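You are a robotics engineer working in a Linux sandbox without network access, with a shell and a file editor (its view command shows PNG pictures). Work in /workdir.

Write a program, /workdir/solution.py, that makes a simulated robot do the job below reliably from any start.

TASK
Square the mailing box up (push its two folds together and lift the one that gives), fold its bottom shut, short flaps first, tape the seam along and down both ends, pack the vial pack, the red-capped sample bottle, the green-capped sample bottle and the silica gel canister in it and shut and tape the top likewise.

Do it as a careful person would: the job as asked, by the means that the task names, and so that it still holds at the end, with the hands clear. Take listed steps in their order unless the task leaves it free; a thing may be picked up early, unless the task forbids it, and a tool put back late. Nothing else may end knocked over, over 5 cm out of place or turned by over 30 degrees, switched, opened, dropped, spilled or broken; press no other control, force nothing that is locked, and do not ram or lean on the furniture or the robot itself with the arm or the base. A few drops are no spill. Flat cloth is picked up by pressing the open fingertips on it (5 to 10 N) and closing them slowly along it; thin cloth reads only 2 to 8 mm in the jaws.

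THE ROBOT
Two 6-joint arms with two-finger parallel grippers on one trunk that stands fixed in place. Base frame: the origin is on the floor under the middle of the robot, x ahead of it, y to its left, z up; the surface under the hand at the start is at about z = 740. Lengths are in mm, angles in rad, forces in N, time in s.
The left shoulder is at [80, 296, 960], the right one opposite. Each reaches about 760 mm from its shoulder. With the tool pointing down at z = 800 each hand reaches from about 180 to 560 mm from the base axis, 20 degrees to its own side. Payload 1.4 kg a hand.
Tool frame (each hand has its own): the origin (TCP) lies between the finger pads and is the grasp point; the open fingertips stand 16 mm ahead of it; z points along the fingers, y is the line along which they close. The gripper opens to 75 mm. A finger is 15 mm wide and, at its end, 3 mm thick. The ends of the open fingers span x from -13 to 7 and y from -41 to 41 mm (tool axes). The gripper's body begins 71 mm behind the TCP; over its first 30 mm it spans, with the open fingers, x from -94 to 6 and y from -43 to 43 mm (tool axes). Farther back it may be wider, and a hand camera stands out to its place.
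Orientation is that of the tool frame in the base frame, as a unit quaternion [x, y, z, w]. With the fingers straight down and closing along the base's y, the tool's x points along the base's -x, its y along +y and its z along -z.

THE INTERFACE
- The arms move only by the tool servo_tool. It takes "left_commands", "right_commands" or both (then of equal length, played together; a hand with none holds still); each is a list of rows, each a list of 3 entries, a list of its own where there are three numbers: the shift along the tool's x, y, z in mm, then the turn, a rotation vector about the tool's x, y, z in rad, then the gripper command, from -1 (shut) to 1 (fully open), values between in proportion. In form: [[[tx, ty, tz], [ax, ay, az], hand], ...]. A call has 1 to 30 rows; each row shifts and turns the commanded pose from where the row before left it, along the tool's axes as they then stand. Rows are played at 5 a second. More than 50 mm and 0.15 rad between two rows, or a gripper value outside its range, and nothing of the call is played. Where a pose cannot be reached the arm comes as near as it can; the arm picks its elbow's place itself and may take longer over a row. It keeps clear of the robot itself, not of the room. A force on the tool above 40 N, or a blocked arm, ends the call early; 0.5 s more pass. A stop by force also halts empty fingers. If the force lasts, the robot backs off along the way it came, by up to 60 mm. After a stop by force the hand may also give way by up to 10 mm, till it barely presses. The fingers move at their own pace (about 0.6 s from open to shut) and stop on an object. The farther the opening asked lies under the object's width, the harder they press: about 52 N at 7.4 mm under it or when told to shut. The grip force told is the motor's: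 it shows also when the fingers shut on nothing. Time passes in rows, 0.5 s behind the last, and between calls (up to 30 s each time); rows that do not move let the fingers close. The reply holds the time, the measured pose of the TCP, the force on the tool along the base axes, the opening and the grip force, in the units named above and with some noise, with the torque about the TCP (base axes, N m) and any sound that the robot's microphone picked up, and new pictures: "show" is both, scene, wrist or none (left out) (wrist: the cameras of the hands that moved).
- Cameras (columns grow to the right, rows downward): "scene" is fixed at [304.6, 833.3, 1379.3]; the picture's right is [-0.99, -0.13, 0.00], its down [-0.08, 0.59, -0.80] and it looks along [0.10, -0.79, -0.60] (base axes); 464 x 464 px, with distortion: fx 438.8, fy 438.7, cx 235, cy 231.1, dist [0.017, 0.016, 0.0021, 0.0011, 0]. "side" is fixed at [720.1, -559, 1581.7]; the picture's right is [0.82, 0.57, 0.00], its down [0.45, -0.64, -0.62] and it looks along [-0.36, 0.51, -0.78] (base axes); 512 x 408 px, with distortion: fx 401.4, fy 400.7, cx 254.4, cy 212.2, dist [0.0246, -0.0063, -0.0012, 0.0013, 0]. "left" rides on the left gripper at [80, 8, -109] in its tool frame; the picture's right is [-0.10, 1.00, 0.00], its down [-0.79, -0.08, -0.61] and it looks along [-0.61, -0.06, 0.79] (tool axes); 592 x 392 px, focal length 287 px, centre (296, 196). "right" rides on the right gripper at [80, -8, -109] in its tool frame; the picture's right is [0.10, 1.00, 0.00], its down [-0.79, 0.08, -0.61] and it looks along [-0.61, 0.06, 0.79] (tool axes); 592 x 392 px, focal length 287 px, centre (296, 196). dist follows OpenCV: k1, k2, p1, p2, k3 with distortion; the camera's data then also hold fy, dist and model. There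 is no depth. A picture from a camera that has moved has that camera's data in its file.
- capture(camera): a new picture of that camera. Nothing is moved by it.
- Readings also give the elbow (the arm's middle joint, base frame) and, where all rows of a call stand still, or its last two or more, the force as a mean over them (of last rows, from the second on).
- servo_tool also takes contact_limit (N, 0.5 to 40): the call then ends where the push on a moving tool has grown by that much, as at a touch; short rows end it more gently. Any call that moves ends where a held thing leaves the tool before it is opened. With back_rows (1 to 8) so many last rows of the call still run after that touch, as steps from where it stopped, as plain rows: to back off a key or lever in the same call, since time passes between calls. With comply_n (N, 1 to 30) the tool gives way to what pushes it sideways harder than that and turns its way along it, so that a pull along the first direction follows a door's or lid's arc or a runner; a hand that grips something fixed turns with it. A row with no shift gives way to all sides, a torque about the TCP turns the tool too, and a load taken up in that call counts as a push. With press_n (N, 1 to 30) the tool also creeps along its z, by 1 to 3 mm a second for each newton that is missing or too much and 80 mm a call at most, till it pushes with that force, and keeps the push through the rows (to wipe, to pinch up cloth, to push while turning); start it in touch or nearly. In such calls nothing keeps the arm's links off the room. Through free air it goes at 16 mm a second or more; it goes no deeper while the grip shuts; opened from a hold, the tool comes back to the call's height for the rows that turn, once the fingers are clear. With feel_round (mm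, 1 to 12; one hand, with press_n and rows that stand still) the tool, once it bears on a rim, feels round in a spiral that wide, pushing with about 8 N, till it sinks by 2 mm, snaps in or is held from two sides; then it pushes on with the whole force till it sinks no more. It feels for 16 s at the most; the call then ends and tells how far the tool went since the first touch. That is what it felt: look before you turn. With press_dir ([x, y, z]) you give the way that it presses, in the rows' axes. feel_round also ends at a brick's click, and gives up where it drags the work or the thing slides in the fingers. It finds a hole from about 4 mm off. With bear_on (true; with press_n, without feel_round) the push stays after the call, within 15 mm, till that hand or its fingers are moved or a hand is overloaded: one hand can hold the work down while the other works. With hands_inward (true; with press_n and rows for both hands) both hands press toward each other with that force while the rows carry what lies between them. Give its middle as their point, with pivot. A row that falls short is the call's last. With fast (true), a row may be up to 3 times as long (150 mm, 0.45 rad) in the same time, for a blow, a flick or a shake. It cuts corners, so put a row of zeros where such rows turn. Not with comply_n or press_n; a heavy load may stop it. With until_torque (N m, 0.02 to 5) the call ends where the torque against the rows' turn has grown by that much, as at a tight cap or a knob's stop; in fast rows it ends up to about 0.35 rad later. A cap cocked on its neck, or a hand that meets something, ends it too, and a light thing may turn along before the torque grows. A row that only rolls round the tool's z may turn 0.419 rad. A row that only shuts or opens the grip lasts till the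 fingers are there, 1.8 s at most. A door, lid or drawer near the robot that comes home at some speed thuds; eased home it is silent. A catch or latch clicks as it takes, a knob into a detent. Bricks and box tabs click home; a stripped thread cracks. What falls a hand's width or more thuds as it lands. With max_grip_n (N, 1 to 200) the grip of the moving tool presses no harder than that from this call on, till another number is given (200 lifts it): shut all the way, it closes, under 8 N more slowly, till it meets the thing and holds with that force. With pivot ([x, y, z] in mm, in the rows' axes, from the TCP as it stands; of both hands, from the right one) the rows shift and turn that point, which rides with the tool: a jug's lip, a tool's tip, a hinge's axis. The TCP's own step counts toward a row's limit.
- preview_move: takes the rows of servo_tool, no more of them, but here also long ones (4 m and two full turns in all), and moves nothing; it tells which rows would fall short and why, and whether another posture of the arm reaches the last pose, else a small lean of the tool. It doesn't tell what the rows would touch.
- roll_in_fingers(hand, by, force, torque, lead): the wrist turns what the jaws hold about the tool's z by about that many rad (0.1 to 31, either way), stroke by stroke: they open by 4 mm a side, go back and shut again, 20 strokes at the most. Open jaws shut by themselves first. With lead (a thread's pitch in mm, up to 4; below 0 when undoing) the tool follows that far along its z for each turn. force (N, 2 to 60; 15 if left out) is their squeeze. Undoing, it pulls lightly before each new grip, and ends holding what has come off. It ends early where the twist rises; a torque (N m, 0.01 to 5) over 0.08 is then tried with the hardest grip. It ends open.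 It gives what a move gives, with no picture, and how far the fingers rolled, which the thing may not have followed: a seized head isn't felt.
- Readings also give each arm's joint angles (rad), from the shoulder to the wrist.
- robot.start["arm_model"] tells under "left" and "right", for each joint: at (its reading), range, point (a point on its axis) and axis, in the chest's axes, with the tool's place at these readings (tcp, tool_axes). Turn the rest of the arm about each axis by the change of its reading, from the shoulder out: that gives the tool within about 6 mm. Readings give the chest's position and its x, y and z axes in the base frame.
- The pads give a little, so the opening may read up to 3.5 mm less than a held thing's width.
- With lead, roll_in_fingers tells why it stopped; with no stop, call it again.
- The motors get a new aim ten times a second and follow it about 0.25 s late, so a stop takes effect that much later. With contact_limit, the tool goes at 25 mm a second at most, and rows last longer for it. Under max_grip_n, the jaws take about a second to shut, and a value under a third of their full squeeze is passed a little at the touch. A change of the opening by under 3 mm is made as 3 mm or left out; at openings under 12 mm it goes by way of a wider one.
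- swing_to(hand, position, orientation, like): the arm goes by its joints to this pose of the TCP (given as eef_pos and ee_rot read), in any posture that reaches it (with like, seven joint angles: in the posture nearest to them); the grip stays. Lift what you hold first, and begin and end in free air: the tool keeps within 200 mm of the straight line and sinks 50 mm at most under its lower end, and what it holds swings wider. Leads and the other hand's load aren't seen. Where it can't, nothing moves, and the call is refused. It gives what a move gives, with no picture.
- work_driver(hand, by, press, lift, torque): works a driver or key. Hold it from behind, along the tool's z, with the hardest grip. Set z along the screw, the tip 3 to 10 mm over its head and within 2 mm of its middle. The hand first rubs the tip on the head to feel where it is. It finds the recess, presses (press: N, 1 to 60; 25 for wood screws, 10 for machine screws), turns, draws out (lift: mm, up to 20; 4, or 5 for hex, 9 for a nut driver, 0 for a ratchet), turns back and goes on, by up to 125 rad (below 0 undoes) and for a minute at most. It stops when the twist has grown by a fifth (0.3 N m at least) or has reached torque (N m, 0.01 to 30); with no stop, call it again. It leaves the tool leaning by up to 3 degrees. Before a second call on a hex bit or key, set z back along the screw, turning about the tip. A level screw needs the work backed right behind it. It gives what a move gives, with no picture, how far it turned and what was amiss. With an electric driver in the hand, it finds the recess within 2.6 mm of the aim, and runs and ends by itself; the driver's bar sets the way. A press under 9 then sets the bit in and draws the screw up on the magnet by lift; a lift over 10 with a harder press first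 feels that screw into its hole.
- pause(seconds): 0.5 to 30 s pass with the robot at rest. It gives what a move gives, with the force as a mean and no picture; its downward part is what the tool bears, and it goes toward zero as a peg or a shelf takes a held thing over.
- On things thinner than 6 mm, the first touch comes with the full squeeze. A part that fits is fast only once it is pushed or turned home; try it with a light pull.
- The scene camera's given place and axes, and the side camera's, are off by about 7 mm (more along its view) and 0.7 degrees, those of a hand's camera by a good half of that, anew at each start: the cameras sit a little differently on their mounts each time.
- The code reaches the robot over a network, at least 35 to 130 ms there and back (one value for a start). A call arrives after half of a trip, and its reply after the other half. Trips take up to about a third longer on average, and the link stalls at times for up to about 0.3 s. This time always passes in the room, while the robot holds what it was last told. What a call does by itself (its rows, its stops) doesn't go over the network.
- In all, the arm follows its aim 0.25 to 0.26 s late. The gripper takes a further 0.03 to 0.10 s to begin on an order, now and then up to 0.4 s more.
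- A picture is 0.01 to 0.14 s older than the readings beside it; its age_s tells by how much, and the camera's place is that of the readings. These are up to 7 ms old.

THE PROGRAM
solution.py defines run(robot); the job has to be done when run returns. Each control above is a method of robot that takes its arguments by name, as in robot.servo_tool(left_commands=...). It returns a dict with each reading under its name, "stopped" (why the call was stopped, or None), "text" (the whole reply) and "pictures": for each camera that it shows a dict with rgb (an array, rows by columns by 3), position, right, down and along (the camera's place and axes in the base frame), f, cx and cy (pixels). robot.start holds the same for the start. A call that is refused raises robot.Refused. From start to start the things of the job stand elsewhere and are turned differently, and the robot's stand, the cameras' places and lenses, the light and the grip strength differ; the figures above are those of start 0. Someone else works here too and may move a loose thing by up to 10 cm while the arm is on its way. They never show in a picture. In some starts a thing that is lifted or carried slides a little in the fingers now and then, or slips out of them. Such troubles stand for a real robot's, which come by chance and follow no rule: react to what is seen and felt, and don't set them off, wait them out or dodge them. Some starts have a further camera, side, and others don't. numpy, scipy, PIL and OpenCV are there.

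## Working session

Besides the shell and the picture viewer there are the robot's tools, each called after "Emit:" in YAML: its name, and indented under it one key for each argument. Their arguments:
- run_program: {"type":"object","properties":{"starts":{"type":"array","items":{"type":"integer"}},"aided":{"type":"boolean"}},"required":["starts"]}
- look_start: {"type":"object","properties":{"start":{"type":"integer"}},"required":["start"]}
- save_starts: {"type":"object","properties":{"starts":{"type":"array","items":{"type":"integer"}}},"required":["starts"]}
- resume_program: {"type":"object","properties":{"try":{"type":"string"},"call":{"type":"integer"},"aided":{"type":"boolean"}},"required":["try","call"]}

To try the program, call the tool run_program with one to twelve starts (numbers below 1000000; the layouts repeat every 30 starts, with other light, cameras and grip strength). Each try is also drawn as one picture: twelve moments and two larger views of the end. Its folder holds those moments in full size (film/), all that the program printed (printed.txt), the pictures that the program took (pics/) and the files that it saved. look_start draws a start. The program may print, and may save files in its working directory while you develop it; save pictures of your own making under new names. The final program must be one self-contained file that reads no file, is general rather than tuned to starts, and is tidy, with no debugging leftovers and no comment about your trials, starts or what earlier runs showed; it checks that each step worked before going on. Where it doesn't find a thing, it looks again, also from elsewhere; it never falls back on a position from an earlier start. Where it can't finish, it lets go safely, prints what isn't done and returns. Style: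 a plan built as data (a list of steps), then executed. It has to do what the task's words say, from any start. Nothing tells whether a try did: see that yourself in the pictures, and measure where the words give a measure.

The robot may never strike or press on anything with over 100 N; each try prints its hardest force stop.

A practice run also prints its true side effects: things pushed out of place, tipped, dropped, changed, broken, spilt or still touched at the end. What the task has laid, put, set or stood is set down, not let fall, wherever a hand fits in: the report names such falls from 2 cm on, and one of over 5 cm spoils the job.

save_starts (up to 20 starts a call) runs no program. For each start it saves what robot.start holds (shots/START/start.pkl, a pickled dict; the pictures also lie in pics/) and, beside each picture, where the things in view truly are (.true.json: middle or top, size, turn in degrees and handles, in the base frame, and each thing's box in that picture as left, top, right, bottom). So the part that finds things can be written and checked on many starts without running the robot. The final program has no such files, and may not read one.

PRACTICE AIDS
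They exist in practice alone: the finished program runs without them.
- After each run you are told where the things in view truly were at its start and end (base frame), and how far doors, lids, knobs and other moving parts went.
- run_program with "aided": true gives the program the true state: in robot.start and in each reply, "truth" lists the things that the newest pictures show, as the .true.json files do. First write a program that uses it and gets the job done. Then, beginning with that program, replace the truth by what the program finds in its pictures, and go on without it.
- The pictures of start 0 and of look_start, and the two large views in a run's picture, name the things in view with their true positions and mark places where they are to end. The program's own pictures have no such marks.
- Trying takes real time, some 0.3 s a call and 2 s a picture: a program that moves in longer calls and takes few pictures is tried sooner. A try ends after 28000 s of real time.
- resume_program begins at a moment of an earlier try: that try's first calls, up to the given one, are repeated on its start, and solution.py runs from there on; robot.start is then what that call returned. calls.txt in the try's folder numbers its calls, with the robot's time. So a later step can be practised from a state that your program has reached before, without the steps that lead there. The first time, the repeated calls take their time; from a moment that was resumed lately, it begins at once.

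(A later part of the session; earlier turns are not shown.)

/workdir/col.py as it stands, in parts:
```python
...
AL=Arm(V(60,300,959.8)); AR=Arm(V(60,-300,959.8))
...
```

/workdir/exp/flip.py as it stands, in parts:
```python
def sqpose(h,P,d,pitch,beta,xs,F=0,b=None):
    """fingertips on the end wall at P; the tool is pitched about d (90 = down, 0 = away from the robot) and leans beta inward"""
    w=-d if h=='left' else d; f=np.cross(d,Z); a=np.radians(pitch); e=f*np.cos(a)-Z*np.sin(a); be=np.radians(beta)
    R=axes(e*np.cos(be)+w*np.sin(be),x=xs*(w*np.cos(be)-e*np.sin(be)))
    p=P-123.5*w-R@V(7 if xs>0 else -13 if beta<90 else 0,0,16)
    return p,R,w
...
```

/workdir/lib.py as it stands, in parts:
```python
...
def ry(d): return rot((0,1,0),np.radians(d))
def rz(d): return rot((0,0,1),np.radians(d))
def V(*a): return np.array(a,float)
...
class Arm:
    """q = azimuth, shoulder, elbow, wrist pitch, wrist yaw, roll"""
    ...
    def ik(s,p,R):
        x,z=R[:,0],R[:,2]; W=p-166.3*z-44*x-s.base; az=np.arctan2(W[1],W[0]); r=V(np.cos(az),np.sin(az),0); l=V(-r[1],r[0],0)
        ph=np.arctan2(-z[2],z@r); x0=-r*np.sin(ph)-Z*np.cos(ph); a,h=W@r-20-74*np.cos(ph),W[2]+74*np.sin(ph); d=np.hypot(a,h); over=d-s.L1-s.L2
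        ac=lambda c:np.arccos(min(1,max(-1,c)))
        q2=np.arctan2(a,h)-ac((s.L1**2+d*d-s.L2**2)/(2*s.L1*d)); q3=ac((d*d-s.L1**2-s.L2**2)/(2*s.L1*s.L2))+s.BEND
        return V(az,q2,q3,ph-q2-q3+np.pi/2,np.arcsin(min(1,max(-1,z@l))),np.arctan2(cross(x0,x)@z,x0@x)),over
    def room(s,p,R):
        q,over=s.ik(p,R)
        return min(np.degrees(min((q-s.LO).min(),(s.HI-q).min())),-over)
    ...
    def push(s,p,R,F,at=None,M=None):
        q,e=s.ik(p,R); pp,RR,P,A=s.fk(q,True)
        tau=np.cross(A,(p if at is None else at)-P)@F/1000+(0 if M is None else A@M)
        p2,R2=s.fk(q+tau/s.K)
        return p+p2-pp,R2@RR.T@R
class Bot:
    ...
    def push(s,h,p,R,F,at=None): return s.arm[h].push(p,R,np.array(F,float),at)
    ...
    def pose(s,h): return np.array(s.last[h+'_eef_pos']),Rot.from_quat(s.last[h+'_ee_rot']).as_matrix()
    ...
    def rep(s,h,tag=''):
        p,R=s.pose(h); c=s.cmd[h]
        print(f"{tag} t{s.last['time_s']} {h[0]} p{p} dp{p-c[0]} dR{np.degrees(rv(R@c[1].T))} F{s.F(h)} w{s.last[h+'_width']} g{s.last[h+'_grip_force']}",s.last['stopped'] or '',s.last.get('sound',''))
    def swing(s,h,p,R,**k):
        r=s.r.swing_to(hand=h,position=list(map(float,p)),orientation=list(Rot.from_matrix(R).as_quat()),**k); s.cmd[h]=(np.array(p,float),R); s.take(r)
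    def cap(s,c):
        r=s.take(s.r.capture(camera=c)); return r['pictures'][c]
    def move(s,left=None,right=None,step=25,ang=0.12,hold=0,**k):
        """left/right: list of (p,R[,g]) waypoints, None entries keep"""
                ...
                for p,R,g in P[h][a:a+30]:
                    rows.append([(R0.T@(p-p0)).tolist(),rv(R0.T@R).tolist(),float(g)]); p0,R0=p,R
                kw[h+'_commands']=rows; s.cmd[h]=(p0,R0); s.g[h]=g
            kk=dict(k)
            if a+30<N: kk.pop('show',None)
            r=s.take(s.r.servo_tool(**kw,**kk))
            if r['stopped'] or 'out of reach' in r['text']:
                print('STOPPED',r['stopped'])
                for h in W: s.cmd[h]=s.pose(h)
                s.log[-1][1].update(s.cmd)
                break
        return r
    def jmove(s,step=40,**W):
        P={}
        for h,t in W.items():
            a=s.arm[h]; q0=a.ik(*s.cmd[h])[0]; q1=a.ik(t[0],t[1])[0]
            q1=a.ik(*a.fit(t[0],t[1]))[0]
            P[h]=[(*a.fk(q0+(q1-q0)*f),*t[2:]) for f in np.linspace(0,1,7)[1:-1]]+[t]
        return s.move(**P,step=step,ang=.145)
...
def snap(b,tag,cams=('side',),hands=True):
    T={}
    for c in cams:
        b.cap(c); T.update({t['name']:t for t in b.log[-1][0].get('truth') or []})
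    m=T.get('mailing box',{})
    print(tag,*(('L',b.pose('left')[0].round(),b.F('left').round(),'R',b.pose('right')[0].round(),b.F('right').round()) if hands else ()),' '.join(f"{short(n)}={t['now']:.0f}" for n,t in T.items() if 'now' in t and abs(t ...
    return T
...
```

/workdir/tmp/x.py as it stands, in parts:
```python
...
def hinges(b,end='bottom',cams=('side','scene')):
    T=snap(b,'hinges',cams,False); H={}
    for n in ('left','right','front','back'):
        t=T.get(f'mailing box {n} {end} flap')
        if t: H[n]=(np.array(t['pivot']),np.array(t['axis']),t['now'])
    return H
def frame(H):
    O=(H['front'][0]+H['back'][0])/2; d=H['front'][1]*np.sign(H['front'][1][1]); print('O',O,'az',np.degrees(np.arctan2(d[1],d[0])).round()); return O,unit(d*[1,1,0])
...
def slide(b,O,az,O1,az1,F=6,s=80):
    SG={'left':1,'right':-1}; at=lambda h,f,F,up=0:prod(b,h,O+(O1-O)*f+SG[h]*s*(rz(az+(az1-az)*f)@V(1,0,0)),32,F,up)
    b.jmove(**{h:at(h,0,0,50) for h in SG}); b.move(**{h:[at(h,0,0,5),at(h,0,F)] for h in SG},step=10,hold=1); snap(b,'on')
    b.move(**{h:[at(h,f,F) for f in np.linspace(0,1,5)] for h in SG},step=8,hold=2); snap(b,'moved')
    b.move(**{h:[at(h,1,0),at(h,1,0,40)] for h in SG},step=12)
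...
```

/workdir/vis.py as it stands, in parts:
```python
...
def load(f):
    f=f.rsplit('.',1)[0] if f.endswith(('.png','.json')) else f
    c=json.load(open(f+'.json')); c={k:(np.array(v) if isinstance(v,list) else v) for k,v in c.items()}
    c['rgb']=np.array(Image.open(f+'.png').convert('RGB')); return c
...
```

```bash
cd /workdir; cat exp/fold2.py exp/gun.py exp/e10.py exp/e12.py exp/e19.py exp/e20.py exp/e21.py exp/e22.py; cat col.py vis.py
```

```text
def onflap(hinge,n,th,t,kap,r=68,gap=0):
    """both fingertips on the outer face of a flap at angle th; the tool leans t outward and is turned kap about the flap's normal"""
    a=np.radians(th); tt=np.radians(t); e=n*np.sin(a)+Z*np.cos(a); N=-n*np.cos(a)+Z*np.sin(a)
    R=rot(N,np.radians(kap))@axes(n*np.sin(tt)-Z*np.cos(tt),x=-n); gam=np.radians(43-t); P=hinge+r*e
    if a<gam: P=P+N*(85-r)*np.tan(gam-a)
    return P+(2+gap)*N-R@V(np.interp(th+t,(80,100),(-13,7)),0,16),R,N,hinge+r*e
def hinges(b,end='bottom',cams=('side','scene')):
    T=snap(b,'hinges',cams,False); H={}
    for n in ('left','right','front','back'):
        t=T.get(f'mailing box {n} {end} flap')
        if t: H[n]=(np.array(t['pivot']),np.array(t['axis']),t['now'])
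    return H
def frame(H):
    O=(H['front'][0]+H['back'][0])/2; d=H['front'][1]*np.sign(H['front'][1][1]); print('O',O,'az',np.degrees(np.arctan2(d[1],d[0])).round()); return O,unit(d*[1,1,0])
def foldpair(b,cfg,top=135,r=68,verbose=True,g=0.2,lead=16):
    tl=lambda th:np.interp(th,(0,45,90,135),(12,24,38,32))
    def at(h,th,gap=0,F=0):
        hg,nn,kap=cfg[h]; p,R,N,P=onflap(hg,nn,th,tl(th),np.interp(th,(0,45,90,135),kap),r,gap)
        return b.push(h,p,R,-F*N,P)+(g,)
    grid=np.arange(-10,160,2.)
    tab={h:np.array([at(h,t)[0] for t in grid]) for h in cfg}
    meas=lambda h:float(grid[np.argmin(np.linalg.norm(tab[h]-b.pose(h)[0],axis=1))])
    for h in cfg: print([round(b.arm[h].room(*at(h,th,0,5)[:2])) for th in range(0,136,15)])
    b.jmove(**{h:(at(h,0,30)[0]+15*Z,at(h,0,30)[1],g) for h in cfg})
    b.move(**{h:at(h,0,12) for h in cfg},step=12); snap(b,'ready')
    F={h:2. for h in cfg}; th=0
    for i in range(22):
        b.move(**{h:at(h,th,0,F[h]) for h in cfg},step=8,hold=1); m={h:meas(h) for h in cfg}
        if verbose: snap(b,f'th{th:.0f} m{list(m.values())} F{np.array(list(F.values()))}',hands=False)
        for h in cfg: F[h]=float(np.clip(F[h]+.2*(th-m[h]),1,14))
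        if min(m.values())>top-6: break
        th=min(top,np.mean(list(m.values()))+lead)
    b.move(**{h:[at(h,t,3) for t in range(int(th),79,-15)] for h in cfg},step=12,hold=1); snap(b,f'back')
    b.move(**{h:(b.cmd[h][0]+40*Z-20*cfg[h][1],None) for h in cfg})
def longpair(b,O,d,top=92,r=66,dwell=10):
    n=np.cross(Z,d)   # toward the robot
    cfg={'left':(O-85*n+12*d,n,-d),'right':(O+85*n-12*d,-n,d)}
    def at(h,th,gap=0,F=0):
        hg,nn,al=cfg[h]; a=np.radians(th); t=np.radians(55); e=nn*np.sin(a)+Z*np.cos(a); N=-nn*np.cos(a)+Z*np.sin(a)
        R=axes(al*np.sin(t)-Z*np.cos(t),x=-al); P=hg+r*e
        return b.push(h,P+(2+gap+np.interp(th,(0,30,90),(7,3,0)))*N-R@V(7,0,16),R,-F*N,P)+(-1,)
    for h in cfg: print([round(b.arm[h].room(*at(h,th,0,3)[:2])) for th in range(0,91,15)])
    b.move(**{h:(b.cmd[h][0]*[1,1,0]+1045*Z+50*-cfg[h][2],None,-1) for h in cfg})
    b.jmove(**{h:(at(h,0,25)[0]+40*Z,at(h,0,25)[1]) for h in cfg}); b.move(**{h:at(h,0,15) for h in cfg},step=12); snap(b,'ready')
    for th in (15,30,45,60,75,top):
        b.move(**{h:at(h,th,0,np.interp(th,(0,60,90),(2,4,6))) for h in cfg},step=8,hold=1); snap(b,f'th{th}')
    b.take(b.r.pause(seconds=dwell))
    b.move(**{h:[at(h,t,3) for t in (75,60,45)] for h in cfg},step=12)
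    b.move(**{h:(b.cmd[h][0]+30*Z-90*cfg[h][2],None) for h in cfg}); snap(b,'free',('side','scene'))
def holdseam(b,O,d,s=75,F=14,up=0):
    t=np.radians(55); R=axes(-d*np.sin(t)-Z*np.cos(t),x=d); P=O+s*d+(2+up)*Z
    return b.push('left',P-R@V(7,0,16),R,-F*Z,P)+(1,)
def sideflap(hg,n,al,th,r=70,gap=0,t=50):
    a=np.radians(th); t=np.radians(t); e=n*np.sin(a)+Z*np.cos(a); N=-n*np.cos(a)+Z*np.sin(a)
    R=axes(al*np.sin(t)-Z*np.cos(t),x=-al); P=hg+r*e
    return P+(2+gap+np.interp(th,(0,30,90),(10,4,0)))*N-R@V(7,0,16),R,N,P
def pair(b,fn,top,g,dwell=10,lead=14,verbose=True,back=45,F0=3):
    def at(h,th,gap=0,F=0):
        p,R,N,P=fn[h](th,gap); return b.push(h,*b.arm[h].fit(p,R),-F*N,P)+(g[h],)
    grid=np.arange(-10,top+25,2.); tab={h:np.array([at(h,t)[0] for t in grid]) for h in fn}
    meas=lambda h:float(grid[np.argmin(np.linalg.norm(tab[h]-b.pose(h)[0],axis=1))])
    b.jmove(**{h:(at(h,0,25)[0]+35*Z,at(h,0,25)[1],g[h]) for h in fn})
    b.move(**{h:at(h,0,12) for h in fn},step=12); snap(b,'ready')
    F={h:F0 for h in fn}; th=8
    for i in range(22):
        b.move(**{h:at(h,th,0,F[h]) for h in fn},step=8,hold=1); m={h:meas(h) for h in fn}
        if verbose: snap(b,f'th{th:.0f} m{list(m.values())} F{np.array(list(F.values()))}',hands=False)
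        for h in fn: F[h]=float(np.clip(F[h]+.18*(th-m[h]),1,14))
        if min(m.values())>top-6: break
        th=min(top,np.mean(list(m.values()))+lead)
    b.take(b.r.pause(seconds=dwell))
    b.move(**{h:[at(h,t,4) for t in range(int(th),back-1,-15)] for h in fn},step=12,hold=1)
def longpair(b,O,d):
    n=np.cross(Z,d)
    b.move(left=(b.cmd['left'][0]*[1,1,0]+1045*Z+50*d,None,-1),right=(b.cmd['right'][0]*[1,1,0]+1045*Z-20*d,None))
    pair(b,{'left':lambda th,gap:sideflap(O-85*n+15*d,n,-d,th,70,gap),'right':lambda th,gap:onflap(O+85*n-10*d,-n,th,np.interp(th,(0,45,90),(15,28,45)),0,68,gap)},94,{'left':-1,'right':.4},back=34)
    b.move(left=(b.cmd['left'][0]+30*Z+90*d,None),right=(b.cmd['right'][0]+50*Z+20*n,None)); snap(b,'free')
def rollflap(b,O,d,side,top=78,pitch=20,V0=7):
    n=np.cross(Z,d)*side; hg=O-85*n; ax=np.cross(Z,n); a=np.radians(pitch); R0=axes(-d*np.cos(a)-Z*np.sin(a),x=-Z)
    def at(th,back=0,F=0,lead=0):
        M=rot(ax,np.radians(th)); R=rot(ax,np.radians(th+lead))@R0; p=hg+M@(102*d+58*Z)-back*R[:,2]
        return b.push('left',p,R,-F*Z)
    print([round(b.arm['left'].room(*at(th))) for th in range(0,91,15)])
    b.jmove(left=at(0,60)+(0,)); b.move(left=at(0),step=12,hold=1); b.grip('left',-1); snap(b,'pinch')
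    for th in (15,30,45,60,top):
        b.move(left=at(th,0,V0,5),step=8,ang=.08,hold=1); snap(b,f'th{th} w{b.last["left_width"]}')
    b.take(b.r.pause(seconds=10))
    b.move(left=[at(60,0,3),at(46,0,1)],step=10,hold=1); b.grip('left',-.4); b.move(left=at(46,60),step=12); snap(b,'free')
def holdseam(b,O,d,s=75,F=14,up=0,t=55,H=0):
    t=np.radians(t); R=axes(-d*np.sin(t)-Z*np.cos(t),x=d); P=O+s*d+(2+up)*Z
    return b.push('left',P-R@V(7,0,16),R,-F*Z+H*d,P)+(1,)
def rollflap(b,O,d,side,top=78,pitch=20,V0=7,to=None):
    def at(th,back=0,F=0,lead=0,up=0):
        n=np.cross(Z,d)*side; hg=O-85*n; ax=np.cross(Z,n); a=np.radians(pitch); R0=axes(-d*np.cos(a)-Z*np.sin(a),x=-Z)
        M=rot(ax,np.radians(th)); R=rot(ax,np.radians(th+lead))@R0; p=hg+M@(102*d+58*Z)-back*R[:,2]+up*Z
        return b.push('left',p,R,-F*Z)
    b.jmove(left=at(0,60)+(0,)); b.move(left=at(0),step=12,hold=1); b.grip('left',-1); snap(b,'pinch',hands=False)
    if to is not None:
        O0,a0=O,np.degrees(np.arctan2(d[1],d[0])); W=[]
        for f in np.linspace(0,1,5): O=O0+(to[0]-O0)*f; d=rz(a0+(to[1]-a0)*f)@V(1,0,0); W.append(at(0,up=4))
        b.move(left=W+[at(0)],step=12,ang=.06,hold=2); O,d=frame(hinges(b))
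    print([round(b.arm['left'].room(*at(th))) for th in range(0,91,15)])
    b.move(left=[at(th,0,V0,5) for th in (0,15,30,45,60,top)],step=8,ang=.08,hold=1); snap(b,f'w{b.last["left_width"]}',hands=False)
    b.take(b.r.pause(seconds=10))
    b.move(left=[at(60,0,3),at(46,0,1)],step=10,hold=1); b.grip('left',-.4); b.move(left=at(46,60),step=12)
def sidehold(b,O,d,F=20,up=0,s=30,n=-64,lean=45,hd=-60,xs=1,H=0,g=1):
    h=rz(hd)@d; R=axes(-h*np.sin(np.radians(lean))-Z*np.cos(np.radians(lean)),x=h*xs); P=O+s*d+n*np.cross(Z,d)+(2+up)*Z
    return b.push('left',P-R@V(7*xs,0,16),R,-F*Z+H*d,P)+(g,)
def gunR(d,lam):
    l=np.radians(lam); X=-Z*np.cos(l)-d*np.sin(l); Y=-d*np.cos(l)+Z*np.sin(l); return np.c_[X,Y,np.cross(X,Y)]
def gtool(gx,flip,gam=0,gz=0):
    g=np.radians(gam); return V(gx,-17,gz),axes(V(np.sin(g),0,-np.cos(g)),x=V(1 if flip else -1,0,0))
def gunpose(b,cams=('right',)):
    for c in cams: b.cap(c)
    g=b.truth['blue tape gun']; return np.array(g['centre']),rz(g['yaw'])
def flipgun(b,gx=-62):
    b.jmove(right=(V(430,-400,900),D,1)); c,G=gunpose(b); t,T=gtool(-70,0)
    b.move(right=[(c+G@t+60*Z,G@T),(c+G@t,G@T)],step=15); b.grip('right',-1)
    G2=rz(70); c2=V(480,-400,769)-G2@V(35,7.5,0)
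    b.move(right=[(c+G@t+70*Z,G@T),(c2+G2@t+70*Z,G2@T)],step=15)
    b.move(right=(c2+G2@t,G2@T),step=8,hold=1); b.grip('right',1)
    b.move(right=(c2+G2@t+100*Z,G2@T)); c,G=gunpose(b); t,T=gtool(gx,1)
    b.jmove(right=(c+G@t+70*Z,G@T)); b.move(right=(c+G@t,G@T),step=15); b.grip('right',-1); gunpose(b)
    b.move(right=(c+G@t+150*Z,G@T),step=15); gunpose(b,('side','right'))
    return t,T
ROLLER=V(141.5,-50.5,0)
def gp(roller,d,lam,t,T):
    G=gunR(d,lam); return roller+G@(t-ROLLER),G@T
def gpush(b,roller,d,lam,t,T,F=V(0,0,0),W=5.3):
    G=gunR(d,lam); p,R=gp(roller,d,lam,t,T); com=roller+G@(V(20,-5,-5)-ROLLER)
    return b.arm['right'].push(p,R,F+W*Z,roller,np.cross(com-roller,W*Z)/1000)
def grep(b,tag,t,T):
    p,R=b.pose('right'); G=R@T.T; n0=len(b.log)
    print(tag,'roller',p+G@(ROLLER-t),'X',G[:,0]*57.3,'F',b.F('right'),'M',b.last['right_ft_torque'],b.last['right_width'],b.last.get('sound',''))
SEEN=set()
def news(b):
    for n,x in b.truth.items():
        if n not in SEEN or 'tape' in n:
            if 'flap' not in n and 'wall' not in n: print('   ',{k:v for k,v in x.items() if k not in('box','handles')})
            SEEN.add(n)
class Gun:
    def __init__(s,b,O,d): s.b,s.O,s.d=b,O,d; s.t,s.T=gtool(-62,1); s.off=V(0,0,0); s.W=4.6
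    def where(s):
        p,R=s.b.pose('right'); G=R@s.T.T; r=p+G@(ROLLER-s.t)-s.O; d=s.d
        return V(r@d,r@np.cross(Z,d),r[2]),np.degrees(np.arctan2(-G[:,0]@d,-G[2,0]))
    def at(s,x,z,lam,Fd=0,Fz=0,n=0): return gpush(s.b,s.O+x*s.d+z*Z+n*np.cross(Z,s.d),s.d,lam,s.t,s.T,Fd*s.d-Fz*Z,s.W)
    def go(s,x,z,lam,Fd=0,Fz=0,tag='',cams=(),step=8,n=0,**k):
        s.b.move(right=s.at(x,z,lam,Fd,Fz,n),step=step,ang=.06,hold=3,**k); w,l=s.where()
        print(tag,(x,z,lam,Fd,Fz),'->',w.round(),l.round(),'F',s.b.F('right').round(),'M',s.b.last['right_ft_torque'],s.b.last.get('sound',''))
        if cams: snap(s.b,'  ',cams,False)
        for n,x in s.b.truth.items():
            if n not in SEEN and 'flap' not in n and 'wall' not in n: print('NEW',x); SEEN.add(n)
    def track(s,cam='side'):
        s.b.cap(cam); T={t['name'].replace('mailing box ',''):t for t in s.b.log[-1][0]['truth']}
        m=T.get('mailing box')
        if m:
            d=rz(m['yaw'])@V(1,0,0); d*=np.sign(d@s.d); c=np.array(m['centre']); n=np.cross(Z,d); O=c-85*n*np.sign((c-s.O)@n); O[2]=s.O[2]
            print('      box moved',(O-s.O).round(),' '.join(f"{short(n)}={t['now']:.0f}" for n,t in T.items() if 'now' in t and ('front' in n or 'back' in n) and 'flap' in n)); s.O,s.d=O,d
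def gtrue(b,O,d):
    from scipy.optimize import least_squares
    t=b.truth['blue tape gun']; c=np.array(t['centre']); v=np.array(t['handles'][0])-c; G0=b.pose('right')[1]@gtool(-62,1)[1].T
    def res(w):
        G=expm(w)@G0; hz=np.hypot(*G[:2,0])
        return np.r_[(G@V(-94,-16.8,0)-v)/.5,(np.degrees(np.arccos(G[2,2]))-t['tilt'])/.4,((np.degrees(np.arctan2(G[1,0],G[0,0]))-t['yaw']+180)%360-180)*hz/.4,w/.05]
    G=expm(least_squares(res,np.zeros(3)).x)@G0; r=c+G@ROLLER-O; n=np.cross(Z,d)
    return V(r@d,r@n,r[2]).round(),'lam/skew/tilt',np.degrees(V(np.arctan2(-G[:,0]@d,-G[2,0]),G[:,2]@d,G[2,2])).round()
class Gun(Gun):
    def go(s,x,z,lam,Fd=0,Fz=0,step=8,n=0,**k):
        n0=len(s.b.log); s.b.quiet=True; s.b.move(right=s.at(x,z,lam,Fd,Fz,n),step=step,ang=.06,hold=3,**k); w,l=s.where(); s.b.quiet=False
        h=[l[7:] for e in s.b.log[n0:] for l in e[0]['text'].split('\n') if l.startswith('heard')]
        print((x,n,z,lam,Fd,Fz),'->',w.round(),'true',*gtrue(s.b,s.O,s.d),'F',s.b.F('right').round(),*h); return ' '.join(h)
def parkleft(b):
    p,R=b.pose('left'); b.move(left=[(p+15*Z,R),(p+40*Z+60*rz(110)@V(1,0,0),R)]); b.jmove(left=(V(200,600,900),rz(60)@D))
class Gun(Gun):
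    dn=0; dl=0
    def go(s,x,z,lam,Fd=0,Fz=0,step=8,n=0,**k):
        n0=len(s.b.log); s.b.quiet=True; s.b.move(right=s.at(x,z,lam+s.dl,Fd,Fz,n+s.dn),step=step,ang=.06,hold=2,**k); w,l=s.where(); s.b.quiet=False
        h=[l[7:] for e in s.b.log[n0:] for l in e[0]['text'].split('\n') if l.startswith('heard')]; t=gtrue(s.b,s.O,s.d); s.true=t[0]
        s.dn-=.6*(t[0][1]+2-n); s.dl-=.5*(t[2][0]-lam)
        print((x,z,lam,Fd,Fz),'->',w.round(),t[0],t[2],'F',s.b.F('right').round(),*h); return ' '.join(h)
class Gun(Gun):
    ds=0; dt=0; skew=0; tilt=0
    def at(s,x,z,lam,Fd=0,Fz=0,n=0):
        r=s.O+x*s.d+z*Z+n*np.cross(Z,s.d); G=rz(-s.ds)@rot(s.d,np.radians(s.dt))@gunR(s.d,lam); com=r+G@(V(20,-5,-5)-ROLLER)
        return s.b.arm['right'].push(r+G@(s.t-ROLLER),G@s.T,Fd*s.d-Fz*Z+s.W*Z,r,np.cross(com-r,s.W*Z)/1000)
    def go(s,*a,**k):
        h=super().go(*a,**k); t=gtrue(s.b,s.O,s.d)[2]; s.ds-=.5*(t[1]-s.skew); s.dt-=.5*(t[2]-s.tilt); return h
def stand(b,O,yaw0,c1,yaw1,over=5):
    h='left'; T=axes(rz(-32)@V(1,0,0),y=Z); t=V(-135.5+25,20,85)
    def at(th,f,extra=0,lift=0,back=0):
        B=rz(yaw0+(yaw1-yaw0)*f)@ry(th); a=np.radians(th); c=O[:2]+(np.array(c1)-O[:2])*f
        P=V(*c,740+135.5*np.sin(a)+87*np.cos(a)+lift); R=B@ry(extra)@T
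        return P+B@t-back*R[:,2],R
    p,R=at(0,0,22,0,55); b.jmove(left=(V(300,260,1050),rz(-20)@ry(-20)@R,0)); b.jmove(left=(p+V(-10,0,70),R)); b.move(left=(p,R)); snap(b,"pre")
    b.move(left=at(0,0,22,5),step=10,hold=1); b.grip(h,-1); snap(b,'pinched')
    b.move(left=[at(th,th/90,max(over,22-th/2),15) for th in (15,30,45,60,75,90)],step=15,ang=.1)
    b.move(left=at(90,1,over/2,-3),step=6,hold=1); snap(b,'down')
    b.grip(h,0); b.move(left=at(90,1,0,20,70),step=15); snap(b,'free')
SG={'left':-1,'right':1}
def main(b):
    O,B=boxpose(b); print(O,B)
    b.move(right=[(b.cmd['right'][0]+V(0,-30,30),None),(V(350,-300,980),None)])
    yaw0=np.degrees(np.arctan2(B[1,0],B[0,0]))+90
    stand(b,O,yaw0,(420,0),0)
    O,B=boxpose(b); print(O,B)
    u=B[:,0]; v=np.cross(Z,u); top=O+46*Z
    def pose(h,al,r=62,gap=0):
        s=SG[h]; a=np.radians(al); t=np.radians(np.interp(al,(60,135),(48,32))); R=axes(-s*u*np.sin(t)-Z*np.cos(t)+.15*v,x=s*u)
        e=-s*u*np.sin(a)+Z*np.cos(a); n=s*u*np.cos(a)+Z*np.sin(a)
        return b.push(h,tip(top+s*118*u+r*e+(6+gap)*n,R),R,-3*n*(gap==0))+(-1,)
    b.move(left=(V(400,250,1060),None))
    b.jmove(**{h:pose(h,0,gap=40) for h in SG}); snap(b,'ready')
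    for al in (45,90,135,150):
        b.move(**{h:[pose(h,a) for a in range(0,al+1,15)] for h in SG},step=12,hold=1); snap(b,f'to{al}')
        b.move(**{h:[pose(h,a,gap=10) for a in range(al,-1,-15)] for h in SG},step=15,hold=1); snap(b,'back')
    b.r.pause(seconds=20); snap(b,'later')
def main(b):
    H=hinges(b); O,d=frame(H); O[2]-=4
    cfg={'left':(O+120*d,-d,0),'right':(O-120*d,d,-5)}
    tl=lambda th:np.interp(th,(90,135,170),(38,28,4))
    def at(h,th,gap=0,F=0):
        hg,nn,kap=cfg[h]; p,R,N,P=onflap(hg,nn,th,tl(th),kap,60,gap)
        return b.push(h,p,R,-F*N,P)
    b.move(**{h:at(h,70,10) for h in cfg})
    for top,dw in ((135,10),(150,0),(165,0),(165,10)):
        b.move(**{h:[at(h,t,0,3) for t in range(75,top+1,15)] for h in cfg},step=12,hold=2)
        if dw: b.take(b.r.pause(seconds=dw))
        snap(b,f'{top}')
        b.move(**{h:[at(h,t,3) for t in range(top,59,-15)] for h in cfg},step=12,hold=2); snap(b,f'back',hands=False)
    b.move(**{h:(b.cmd[h][0]+40*Z-20*cfg[h][1],None) for h in cfg})
    b.take(b.r.pause(seconds=20)); snap(b,'later',hands=False)
def main(b):
    H=hinges(b); O,d=frame(H)
    b.move(left=(b.cmd['left'][0]*[1,1,0]+1045*Z+120*d,None),right=[(b.cmd['right'][0]*[1,1,0]+1030*Z-40*d,None),(V(380,-400,1020),None)])
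    rollflap(b,O,d,1,to=(V(445,-105,O[2]),135)); O,d=frame(hinges(b))
    rollflap(b,O,d,-1); O,d=frame(hinges(b))
    t,T=flipgun(b)
    b.jmove(right=(V(450,-450,1080),rz(20)@ry(-60)@D))
    p,R,g=holdseam(b,O,d,75,0,75); b.jmove(left=(p+70*d,R,g)); b.move(left=(p,R))
    for up,F in ((30,3),(10,6),(0,14)): b.move(left=holdseam(b,O,d,75,F,up),step=8,hold=1)
    b.move(left=[holdseam(b,O,d,80,14,0,40),holdseam(b,O,d,85,20,0,30,-3)],step=10,hold=2)
    O,d=frame(hinges(b)); g=Gun(b,O,d); b.jmove(right=g.at(-175,20,-35)); g.go(-160,-55,-40,step=20)
def main(b):
    O=V(433.5,-111,927); d=rz(136)@V(1,0,0); g=Gun(b,O,d); b.cap('side'); g.track()
    g.go(-165,-50,-40); g.go(-165,-50,-40)
    g.go(-138,-52,-40,3.5); g.go(-138,-42,-40,3.5); g.go(-138,-20,-40,3.5); g.go(-138,-5,-40,3.5); x0=g.where()[0][0]
    for z in range(3,50,5):
        g.go(-138,z,-40,3.5)
        if g.where()[0][0]>x0+11: break
    g.go(-112,14,-35,2,4); g.go(-95,14,-25,1,7); g.go(-70,14,-10,0,8);  g.go(-40,14,0,0,8); g.go(-10,14,5,0,8)
    p,R=b.pose('left'); b.move(left=[(p+15*Z,R)]); b.move(left=sidehold(b,g.O,g.d,0,25)); g.track()
    for F in (4,10,16): b.move(left=sidehold(b,g.O,g.d,F),step=10,hold=1)
    b.rep('left'); g.track()
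    for x in (20,50,80): g.go(x,14,10,0,8)
    g.go(105,14,30,0,7); g.go(115,14,48,0,6); g.track(); b.cap('scene')
def main(b):
    O=V(433.5,-111,927); d=rz(136)@V(1,0,0); g=Gun(b,O,d); b.cap('side'); g.track()
    c=b.cmd['right']; a=g.at(-10,14,5,0,8); g.dn=float((c[0]-a[0])@np.cross(Z,d)); print('dn',g.dn)
    g.go(-10,14,5,0,8)
    sh=lambda F,up=0,H=0:sidehold(b,g.O,g.d,F,up,60,-70,60,-60,-1,H,-1)
    p,R=b.pose('left'); b.move(left=[(p+20*Z,R)]); b.move(left=[(p+45*Z,R,-1)]); b.jmove(left=sh(0,40)); b.move(left=sh(0,15)); g.track()
    for F in (4,9,14): b.move(left=sh(F),step=10,hold=1)
    b.rep('left'); g.track()
    for x in (20,50,80): g.go(x,14,10,0,8)
    g.go(105,14,30,0,7); g.go(115,14,48,0,6); g.track(); b.cap('scene')
def main(b):
    O=V(430.5,-109,927); d=rz(136)@V(1,0,0); g=Gun(b,O,d); b.cap('side'); g.track()
    g.dn=-14; g.dl=0; g.ds=-4; g.skew=0; g.dt=-3
    b.move(left=sidehold(b,g.O,g.d,15,0,60,-70,60,-60,-1,3,-1),step=10)
    g.go(134,0,65,-2,0); g.go(134,-5,74,-2,0); g.go(134,-12,74,-3,0)
    for z in (-12,-25,-35): g.go(134,z,74,-6,0)
    for z in (-48,-60): g.go(134,z,62,-6,0)
    g.track(); b.cap('scene')
    for lam in (50,40,34,28,20): 
        h=g.go(134,-60,lam,-4,0)
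        if 'snap' in h: break
    g.go(170,-60,25,0,0); g.go(200,40,15,0,0); g.track(); b.cap('scene')
exec(open('/workdir/lib.py').read()); exec(open('/workdir/exp/gun.py').read()); exec(open('/workdir/exp/fold2.py').read())
AL=Arm(V(60,300,959.8)); AR=Arm(V(60,-300,959.8))
def seg(a,b,r,n=6): return np.c_[np.linspace(a,b,n),np.full(n,r)]
def body(A,p,R):
    q,_=A.ik(p,R); p,R,P,ax=A.fk(q,True); B,S,E,J,W,_=P; T=lambda *v:p+R@V(*v)
    a=q[1]+q[2]-np.pi/2; r=V(np.cos(q[0]),np.sin(q[0]),0); up=r*np.sin(a)+Z*np.cos(a)
    return {'upper':seg(S,E,45),'fore':seg(E+55*up,J,45),'wrist':seg(J,W,48,3),'motor':seg(W,T(-44,0,-110),38,3),
      'palm':np.vstack([seg(T(-75,y,-88),T(-10,y,-88),22,3) for y in(-25,25)]),'fing':np.vstack([seg(T(-3,y,10),T(-15,y,-60),10,4) for y in (-40,40)]),'cam':seg(T(0,0,-125),T(80,0,-109),14,3)}
def gunbody(roller,G):
    T=lambda *v:roller+G@(V(*v)-ROLLER)
    return {'handle':seg(T(-145,-17,0),T(-20,-17,0),20),'roll':np.array([[*T(35+28*np.cos(a),7.5+28*np.sin(a),0),30] for a in np.arange(0,6.28,.785)]),'nose':seg(T(90,-35,0),T(135,-45,0),28,3)}
def clear(a,b):
    return min((float((np.linalg.norm(x[:,None,:3]-y[None,:,:3],axis=2)-x[:,None,3]-y[None,:,3]).min()),i,j) for i,x in a.items() for j,y in b.items())
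import numpy as np, json, cv2
from PIL import Image
def load(f):
    f=f.rsplit('.',1)[0] if f.endswith(('.png','.json')) else f
    c=json.load(open(f+'.json')); c={k:(np.array(v) if isinstance(v,list) else v) for k,v in c.items()}
    c['rgb']=np.array(Image.open(f+'.png').convert('RGB')); return c
def proj(c,P):
    M=np.array([c['right'],c['down'],c['along']]); X=(np.asarray(P,float)-c['position'])@M.T
    x,y=X[...,0]/X[...,2],X[...,1]/X[...,2]
    if 'dist' in c:
        k1,k2,p1,p2,k3=c['dist']; r=x*x+y*y; k=1+k1*r+k2*r*r+k3*r**3
        x,y=x*k+2*p1*x*y+p2*(r+2*x*x),y*k+p1*(r+2*y*y)+2*p2*x*y
    return np.stack([c['f']*x+c['cx'],c.get('fy',c['f'])*y+c['cy']],-1)
def ortho(c,o,u,v,W,H,s):
    a,b=np.meshgrid(np.arange(W)-W/2,np.arange(H)-H/2)
    P=np.array(o)+a[...,None]*np.array(u)/s+b[...,None]*np.array(v)/s
    m=proj(c,P).astype(np.float32); return cv2.remap(c['rgb'],m[...,0],m[...,1],cv2.INTER_CUBIC)
def grid(im,s,step=20):
    im=im.copy(); H,W=im.shape[:2]
    for k in range(-400,401,step):
        x=int(W/2+k*s); y=int(H/2+k*s)
        for kk in range(-400,401,step): cv2.circle(im,(x,int(H/2+kk*s)),1,(0,255,0),-1)
        cv2.putText(im,str(k),(x-8,10),0,.3,(255,255,0)); cv2.putText(im,str(-k),(0,y+3),0,.3,(255,255,0))
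    return im
```

View /workdir/start0/pics/000_scene.png

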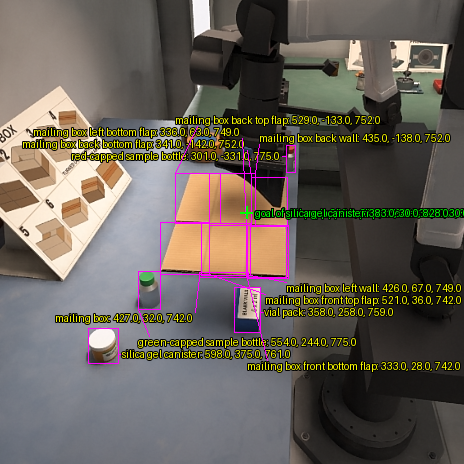

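```bash
cd /workdir; cat > tmp/ds.py <<'E'
exec(open('/workdir/lib.py').read())
import glob,sys
d=glob.glob('/workdir/runs/041_*')[0]; L=pickle.load(open(d+'/log.pkl','rb')); base=L[0][0].get('_base',0)
calls=open(d+'/calls.txt').read().split('\n')
A={'left':Arm(V(60,300,959.8)),'right':Arm(V(60,-300,959.8))}
for i,(r,c,g) in enumerate(L):
    if 'left_eef_pos' not in r or i<38: continue
    o=''
    for h in A:
        if h in c:
            q=np.array(r[h+'_joint angles'])[[0,1,3,4,5,6]]; qc=A[h].ik(*c[h])[0]
            o+=f" {h[0]} dq{np.degrees(q-qc).round()} F{np.array(r[h+'_contact_force']).round()}"
    t=[l for l in r['text'].split('\n') if not l.startswith(('left_','right_','chest','time_s','taken'))]
    print(base+i,calls[base+i-1][:60],o,r['stopped'] or '',' | '.join(t)[:200])
E
python3 tmp/ds.py | tail -22
```

```text
167 167 274.4 s servo_tool  l dq[82.  1. -0. -1. 90. 87.] F[ 1. -2. -0.] r dq[-0. -1.  1. -1. 89. -0.] F[-0. -0.  0.]  right joints allow a turn about the tool's z of: [3.84, -0.349]
168 168 276.7 s servo_tool  l dq[82.  1. -0. -1. 90. 87.] F[ 0. -2. -0.] r dq[ 0. -1.  1. -2. 89. -0.] F[-5.  3.  1.]  right joints allow a turn about the tool's z of: [3.665, -0.349]
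169 169 278.1 s servo_tool  l dq[82.  1. -0. -1. 90. 87.] F[ 1. -2. -0.] r dq[-0. -0.  2. -1. 90. -0.] F[-5.  2. -1.]  right joints allow a turn about the tool's z of: [3.84, -0.349]
171 171 283.7 s servo_tool  l dq[82.  1. -0. -1. 90. 87.] F[ 0. -1. -0.] r dq[-0. -1.  1. -1. 90. -1.] F[ 2. -1.  1.]  right joints allow a turn about the tool's z of: [0.524, -3.491]
172 172 285.4 s servo_tool  l dq[82.  1. -0. -1. 90. 87.] F[ 1. -1. -0.] r dq[-0. -1.  1. -1. 90. -1.] F[ 2. -1.  1.]  right joints allow a turn about the tool's z of: [0.524, -3.491]
173 173 286.8 s servo_tool  l dq[82.  1. -0. -1. 90. 87.] F[ 1. -0. -0.] r dq[-0. -1.  1. -1. 90. -0.] F[ 1. -1.  1.]  right joints allow a turn about the tool's z of: [0.524, -3.491]
175 175 289.6 s servo_tool  l dq[82.  1. -0. -1. 90. 87.] F[ 1. -1. -0.] r dq[-0.  1.  3. -2. 92.  0.] F[-6.  4. -7.]  right joints allow a turn about the tool's z of: [0.524, -0.698]
178 178 294.3 s servo_tool  l dq[82.  1. -0. -1. 90. 87.] F[ 1. -0.  0.] r dq[-0.  1.  1.  2.  1. -0.] F[ 3. -1. -4.]  right joints allow a turn about the tool's z of: [2.793, -1.396]
179 179 296.5 s servo_tool  l dq[101.  -0.   1.  -1.  89.   8.] F[-1.  2. -2.] r dq[-0.  1.  1.  2.  1. -0.] F[ 1. -0. -3.]  left joints allow a turn about the tool's z of: [2.094, -1.92]
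180 180 297.7 s servo_tool  l dq[99. -1.  1. -0. 90.  7.] F[-2.  2. -2.] r dq[-0.  1.  1.  2.  1. -0.] F[ 1. -1. -3.]  left joints allow a turn about the tool's z of: [2.094, -1.92]
181 181 300.4 s servo_tool  l dq[99. -1. -1. -2. 90.  7.] F[0. 0. 4.] r dq[-0.  1.  1.  2.  1. -0.] F[ 2. -1. -3.]  left joints allow a turn about the tool's z of: [2.094, -1.92]
182 182 302.4 s servo_tool  l dq[99. -2. -1. -6. 90.  7.] F[-1.  0.  6.] r dq[-0.  1.  1.  2.  1. -0.] F[ 1. -2. -4.]  left joints allow a turn about the tool's z of: [2.094, -1.92]
183 183 305.7 s servo_tool  l dq[99. -0.  0. -0. 90.  8.] F[-1.  0.  2.] r dq[-0.  2.  2.  4.  1. -0.] F[-0. -1. -3.] stopped in row 11 (left hand): the arm was blocked (hand on something outside); the commanded pose is now the measured one left joints allow a turn about the tool's z of: [2.094, -1.92] | stops so far: 1 | stopped in row 11 (left hand): the arm was blocked (hand on something outside); the commanded pose is now the measure
184 184 309.4 s servo_tool  l dq[98. -6. -3. -4. 90.  8.] F[-3.  4. 22.] r dq[-0.  2.  2.  4.  1. -0.] F[-2.  0. -4.]  left joints allow a turn about the tool's z of: [2.094, -2.094] | stops so far: 1
187 187 312.7 s servo_tool  l dq[98. -6. -3. -4. 89.  8.] F[-2.  4. 22.] r dq[ -1.   1.   8.  -1. -38.  -1.] F[ 2. -1. -4.]  right joints allow a turn about the tool's z of: [1.396, -2.618] | stops so far: 1
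188 188 314.9 s servo_tool  l dq[98. -6. -3. -4. 89.  8.] F[-2.  3. 21.] r dq[ -1.   1.   7.  -1. -39.  -0.] F[-1. -0. -3.]  right joints allow a turn about the tool's z of: [1.222, -2.793] | stops so far: 1
```

```bash
cd /workdir
python3 - <<'E'
s=open('lib.py').read()
s=s.replace("for h in W: s.cmd[h]=s.pose(h)\n","for h in s.cmd: s.cmd[h]=s.pose(h)\n")
open('lib.py','w').write(s)
E
cat > tmp/s1.py <<'E'
exec(open('/workdir/col.py').read()); exec(open('/workdir/exp/flip.py').read())
A={'left':AL,'right':AR}
def path(c0,c1,beta,xs,p0,F=12,L=V(0,0,43),rng=90):
    out=[];cl=[]
    for th in np.linspace(0,rng,7):
        f=th/90; a=np.radians(th); c=c0+(c1-c0)*f; c[2]=740+94*np.cos(a)+87*np.sin(a)+(15 if 0<th<90 else 0); B=ry(th); m=[]
        for h in A:
            p,R,w=sqpose(h,c+B@L,B[:,1],p0+th,beta,xs); m.append(A[h].room(*A[h].push(p,R,F*w,p+16*R[:,2])))
        out.append(min(m))
    return np.round(out)
for beta in (35,50,65):
  for xs in (1,-1):
    best=max((path(V(x0,0,0),V(x1,0,0),beta,xs,p0).min(),x0,x1,p0) for x0 in (400,440,480,510) for x1 in (320,360,400) for p0 in (5,15,25,35,45))
    print(beta,xs,best,path(V(best[1],0,0),V(best[2],0,0),beta,xs,best[3]))
E
python3 tmp/s1.py; grep -n "joint angles" -m2 runs/052_*/printed.txt; ls runs/052_*/ runs/052_*/film
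```

```text
35 1 (np.float64(22.0), 510, 360, 25) [26. 24. 23. 23. 22. 23. 23.]
35 -1 (np.float64(29.0), 510, 320, 25) [30. 40. 43. 46. 44. 36. 29.]
50 1 (np.float64(27.0), 510, 360, 25) [28. 27. 27. 27. 27. 27. 27.]
50 -1 (np.float64(25.0), 510, 360, 25) [30. 36. 34. 32. 29. 27. 25.]
65 1 (np.float64(19.0), 510, 400, 25) [19. 19. 20. 20. 20. 21. 21.]
65 -1 (np.float64(14.0), 510, 400, 25) [19. 18. 17. 16. 16. 15. 14.]
runs/052_start0/:
calls.txt
film
film.png
log.pkl
pics
printed.txt
solution.py

runs/052_start0/film:
00_397s.png
01_419s.png
02_419s.png
03_440s.png
04_440s.png
05_450s.png
06_450s.png
07_476s.png
08_476s.png
09_476s.png
10_476s.png
11_476s.png
```

```bash
cd /workdir; cat > exp/e24.py <<'E'
def sync(b,h):
    p,R=b.pose(h); b.swing(h,p+5*Z,R); b.rep(h,'sync')
def tipover(b,O,az,c1,F=12,beta=55,g=.5):
    c0=O-93*Z; L=V(0,0,43)
    def at(h,th,F=0,gap=0,lift=0):
        f=th/90; a=np.radians(th); c=c0+(c1-c0)*f; c[2]=740+94*np.cos(a)+87*np.sin(a)+lift; B=rz((az-90)*(1-f))@ry(th)
        p,R,w=sqpose(h,c+B@L,B[:,1],25+th,beta,1); return b.push(h,p-gap*w,R,F*w+(F>0)*.6*Z,p+16*R[:,2])+(g,)
    H=('left','right')
    b.move(**{h:(at(h,0,0,60)[0]+110*Z,None,g) for h in H}); b.jmove(**{h:at(h,0,0,40) for h in H}); b.move(**{h:at(h,0,0,8) for h in H},hold=1); snap(b,'near')
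    for h in H: b.rep(h)
    b.move(**{h:at(h,0,F) for h in H},step=8,hold=2); snap(b,'squeezed')
    b.move(**{h:at(h,0,F,0,20) for h in H},step=8,hold=1); snap(b,'lifted')
    for th in (15,30,45,60,75,90): b.move(**{h:at(h,th,F,0,20) for h in H},step=12,ang=.08); snap(b,f'th{th}')
    b.move(**{h:at(h,90,F,0,-3) for h in H},step=8,hold=1); snap(b,'down')
    b.move(**{h:at(h,90,0,30) for h in H},step=10); snap(b,'free')
def main(b):
    for h in SG: sync(b,h)
    for i in range(3):
        O,d=frame(hinges(b)); az=np.degrees(np.arctan2(d[1],d[0]))
        if abs(az-90)<4 and np.linalg.norm((O-V(470,0,0))[:2])<15: break
        slide(b,O+2*Z,az,V(470,0,929),90,F=5)
    O,d=frame(hinges(b)); tipover(b,O,np.degrees(np.arctan2(d[1],d[0])),V(390,0,0))
    b.cap('scene')
E
cat exp/fold2.py exp/gun.py exp/flip.py exp/e24.py > tmp/x.py; ./mk tmp/x.py 51 260
```

```text
/workdir/runs/051_start0 439.5 260 439.5 s servo_tool
```

Emit:
resume_program:
  try: "051_start0"
  call: 260
  aided: true

```text
start 0: the program crashed; ended at 440 s after 0 calls; force stops 0; side effects: none; picture: runs/053_start0/film.png
truly, at the start (base frame, mm): mailing box middle [427.0, 32.0, 742.0], turned -87.0 degrees; vial pack middle [358.0, 258.0, 759.0], turned -87.0 degrees; mailing box inside top [383.0, 30.0, 828.0], turned -87.0 degrees; red-capped sample bottle middle [301.0, -331.0, 775.0], turned -74.0 degrees; green-capped sample bottle middle [554.0, 244.0, 775.0], turned 61.0 degrees; silica gel canister middle [598.0, 375.0, 761.0], turned -93.0 degrees; mailing box back bottom flap middle [341.0, -142.0, 752.0], turned to 0.0 degrees (shut 90.0, open 0.0); mailing box right bottom flap middle [347.0, -177.0, 745.0], turned to -0.0 degrees (shut 90.0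, open 0.0); mailing box back wall middle [435.0, -138.0, 752.0], turned to 178.0 degrees (shut 90.0, open 0.0); mailing box right wall middle [437.0, -173.0, 745.0], turned to 2.0 degrees (shut 90.0, open 0.0); mailing box front bottom flap middle [333.0, 28.0, 742.0], turned to 0.0 degrees (shut 90.0, open 0.0); mailing box left bottom flap middle [336.0, 63.0, 749.0], turned to 0.0 degrees (shut 90.0, open 0.0); mailing box left wall middle [426.0, 67.0, 749.0], turned to 2.0 degrees (shut 90.0, open 0.0); mailing box back top flap middle [529.0, -133.0, 752.0], turned to 0.0 degrees (shut 90.0, open 0.0); mailing box right top flap middle [527.0, -169.0, 745.0], turned to -0.0 degrees (shut 90.0, open 0.0); mailing box front top flap middle [521.0, 36.0, 742.0], turned to 0.0 degrees (shut 90.0, open 0.0)
truly, at the end (base frame, mm): mailing box middle [364.0, -80.0, 876.0], turned -67.0 degrees; vial pack middle [358.0, 258.0, 759.0], turned -87.0 degrees; mailing box inside top [444.0, -46.0, 921.0], turned -67.0 degrees; red-capped sample bottle middle [301.0, -331.0, 775.0], turned -74.0 degrees; green-capped sample bottle middle [554.0, 245.0, 775.0], turned 62.0 degrees; silica gel canister middle [598.0, 375.0, 761.0], turned -93.0 degrees; mailing box left bottom flap middle [412.0, 23.0, 919.0], turned to 96.0 degrees (shut 90.0, open 0.0); mailing box right bottom flap middle [478.0, -121.0, 914.0], turned to 102.6 degrees (shut 90.0, open 0.0); mailing box front bottom flap middle [404.0, -63.0, 927.0], turned to 90.3 degrees (shut 90.0, open 0.0); mailing box left wall middle [397.0, 63.0, 876.0], turned to 87.9 degrees (shut 90.0, open 0.0); mailing box back bottom flap middle [486.0, -34.0, 927.0], turned to 90.4 degrees (shut 90.0, open 0.0); mailing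 box right wall middle [493.0, -161.0, 876.0], turned to 87.9 degrees (shut 90.0, open 0.0); mailing box back wall middle [526.0, -17.0, 876.0], turned to 92.1 degrees (shut 90.0, open 0.0); mailing box left top flap middle [397.0, 63.0, 787.0], turned to 0.9 degrees (shut 90.0, open 0.0); mailing box right top flap middle [493.0, -161.0, 787.0], turned to -0.0 degrees (shut 90.0, open 0.0); mailing box front top flap middle [365.0, -80.0, 783.0], turned to 1.8 degrees (shut 90.0, open 0.0)
truly, parts that move: mailing box back bottom flap turns from 90 (shut) to 0 (open) degrees: 0 at the start, 0 to 90.4 on the way, 90.4 at the end; mailing box right bottom flap turns from 90 (shut) to 0 (open) degrees: -0 at the start, -0 to 102.6 on the way, 102.6 at the end; mailing box back wall turns from 90 (shut) to 0 (open) degrees: 178 at the start, 92.1 to 178 on the way, 92.1 at the end; mailing box right wall turns from 90 (shut) to 0 (open) degrees: 2 at the start, 2 to 87.9 on the way, 87.9 at the end; mailing box front bottom flap turns from 90 (shut) to 0 (open) degrees: 0 at the start, 0 to 90.3 on the way, 90.3 at the end; mailing box left bottom flap turns from 90 (shut) to 0 (open) degrees: 0 at the start, 0 to 96 on the way, 96 at the end; mailing box left wall turns from 90 (shut) to 0 (open) degrees: 2 at the start, 2 to 87.9 on the way, 87.9 at the end; mailing box back top flap turns from 90 (shut) to 0 (open) degrees: 0 at the start, 0 to 0 on the way, 0 at the end
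Traceback (most recent call last):
  File "solution.py", line 152, in run
    try: main(b)
         ~~~~^^^
  File "solution.py", line 408, in main
    for h in SG: sync(b,h)
             ^^
NameError: name 'SG' is not defined
```

```bash
cd /workdir; sed -i '1i SG={"left":-1,"right":1}' exp/e24.py; cat exp/fold2.py exp/gun.py exp/flip.py exp/e24.py > tmp/x.py; ./mk tmp/x.py 51 260
```

```text
/workdir/runs/051_start0 439.5 260 439.5 s servo_tool
```

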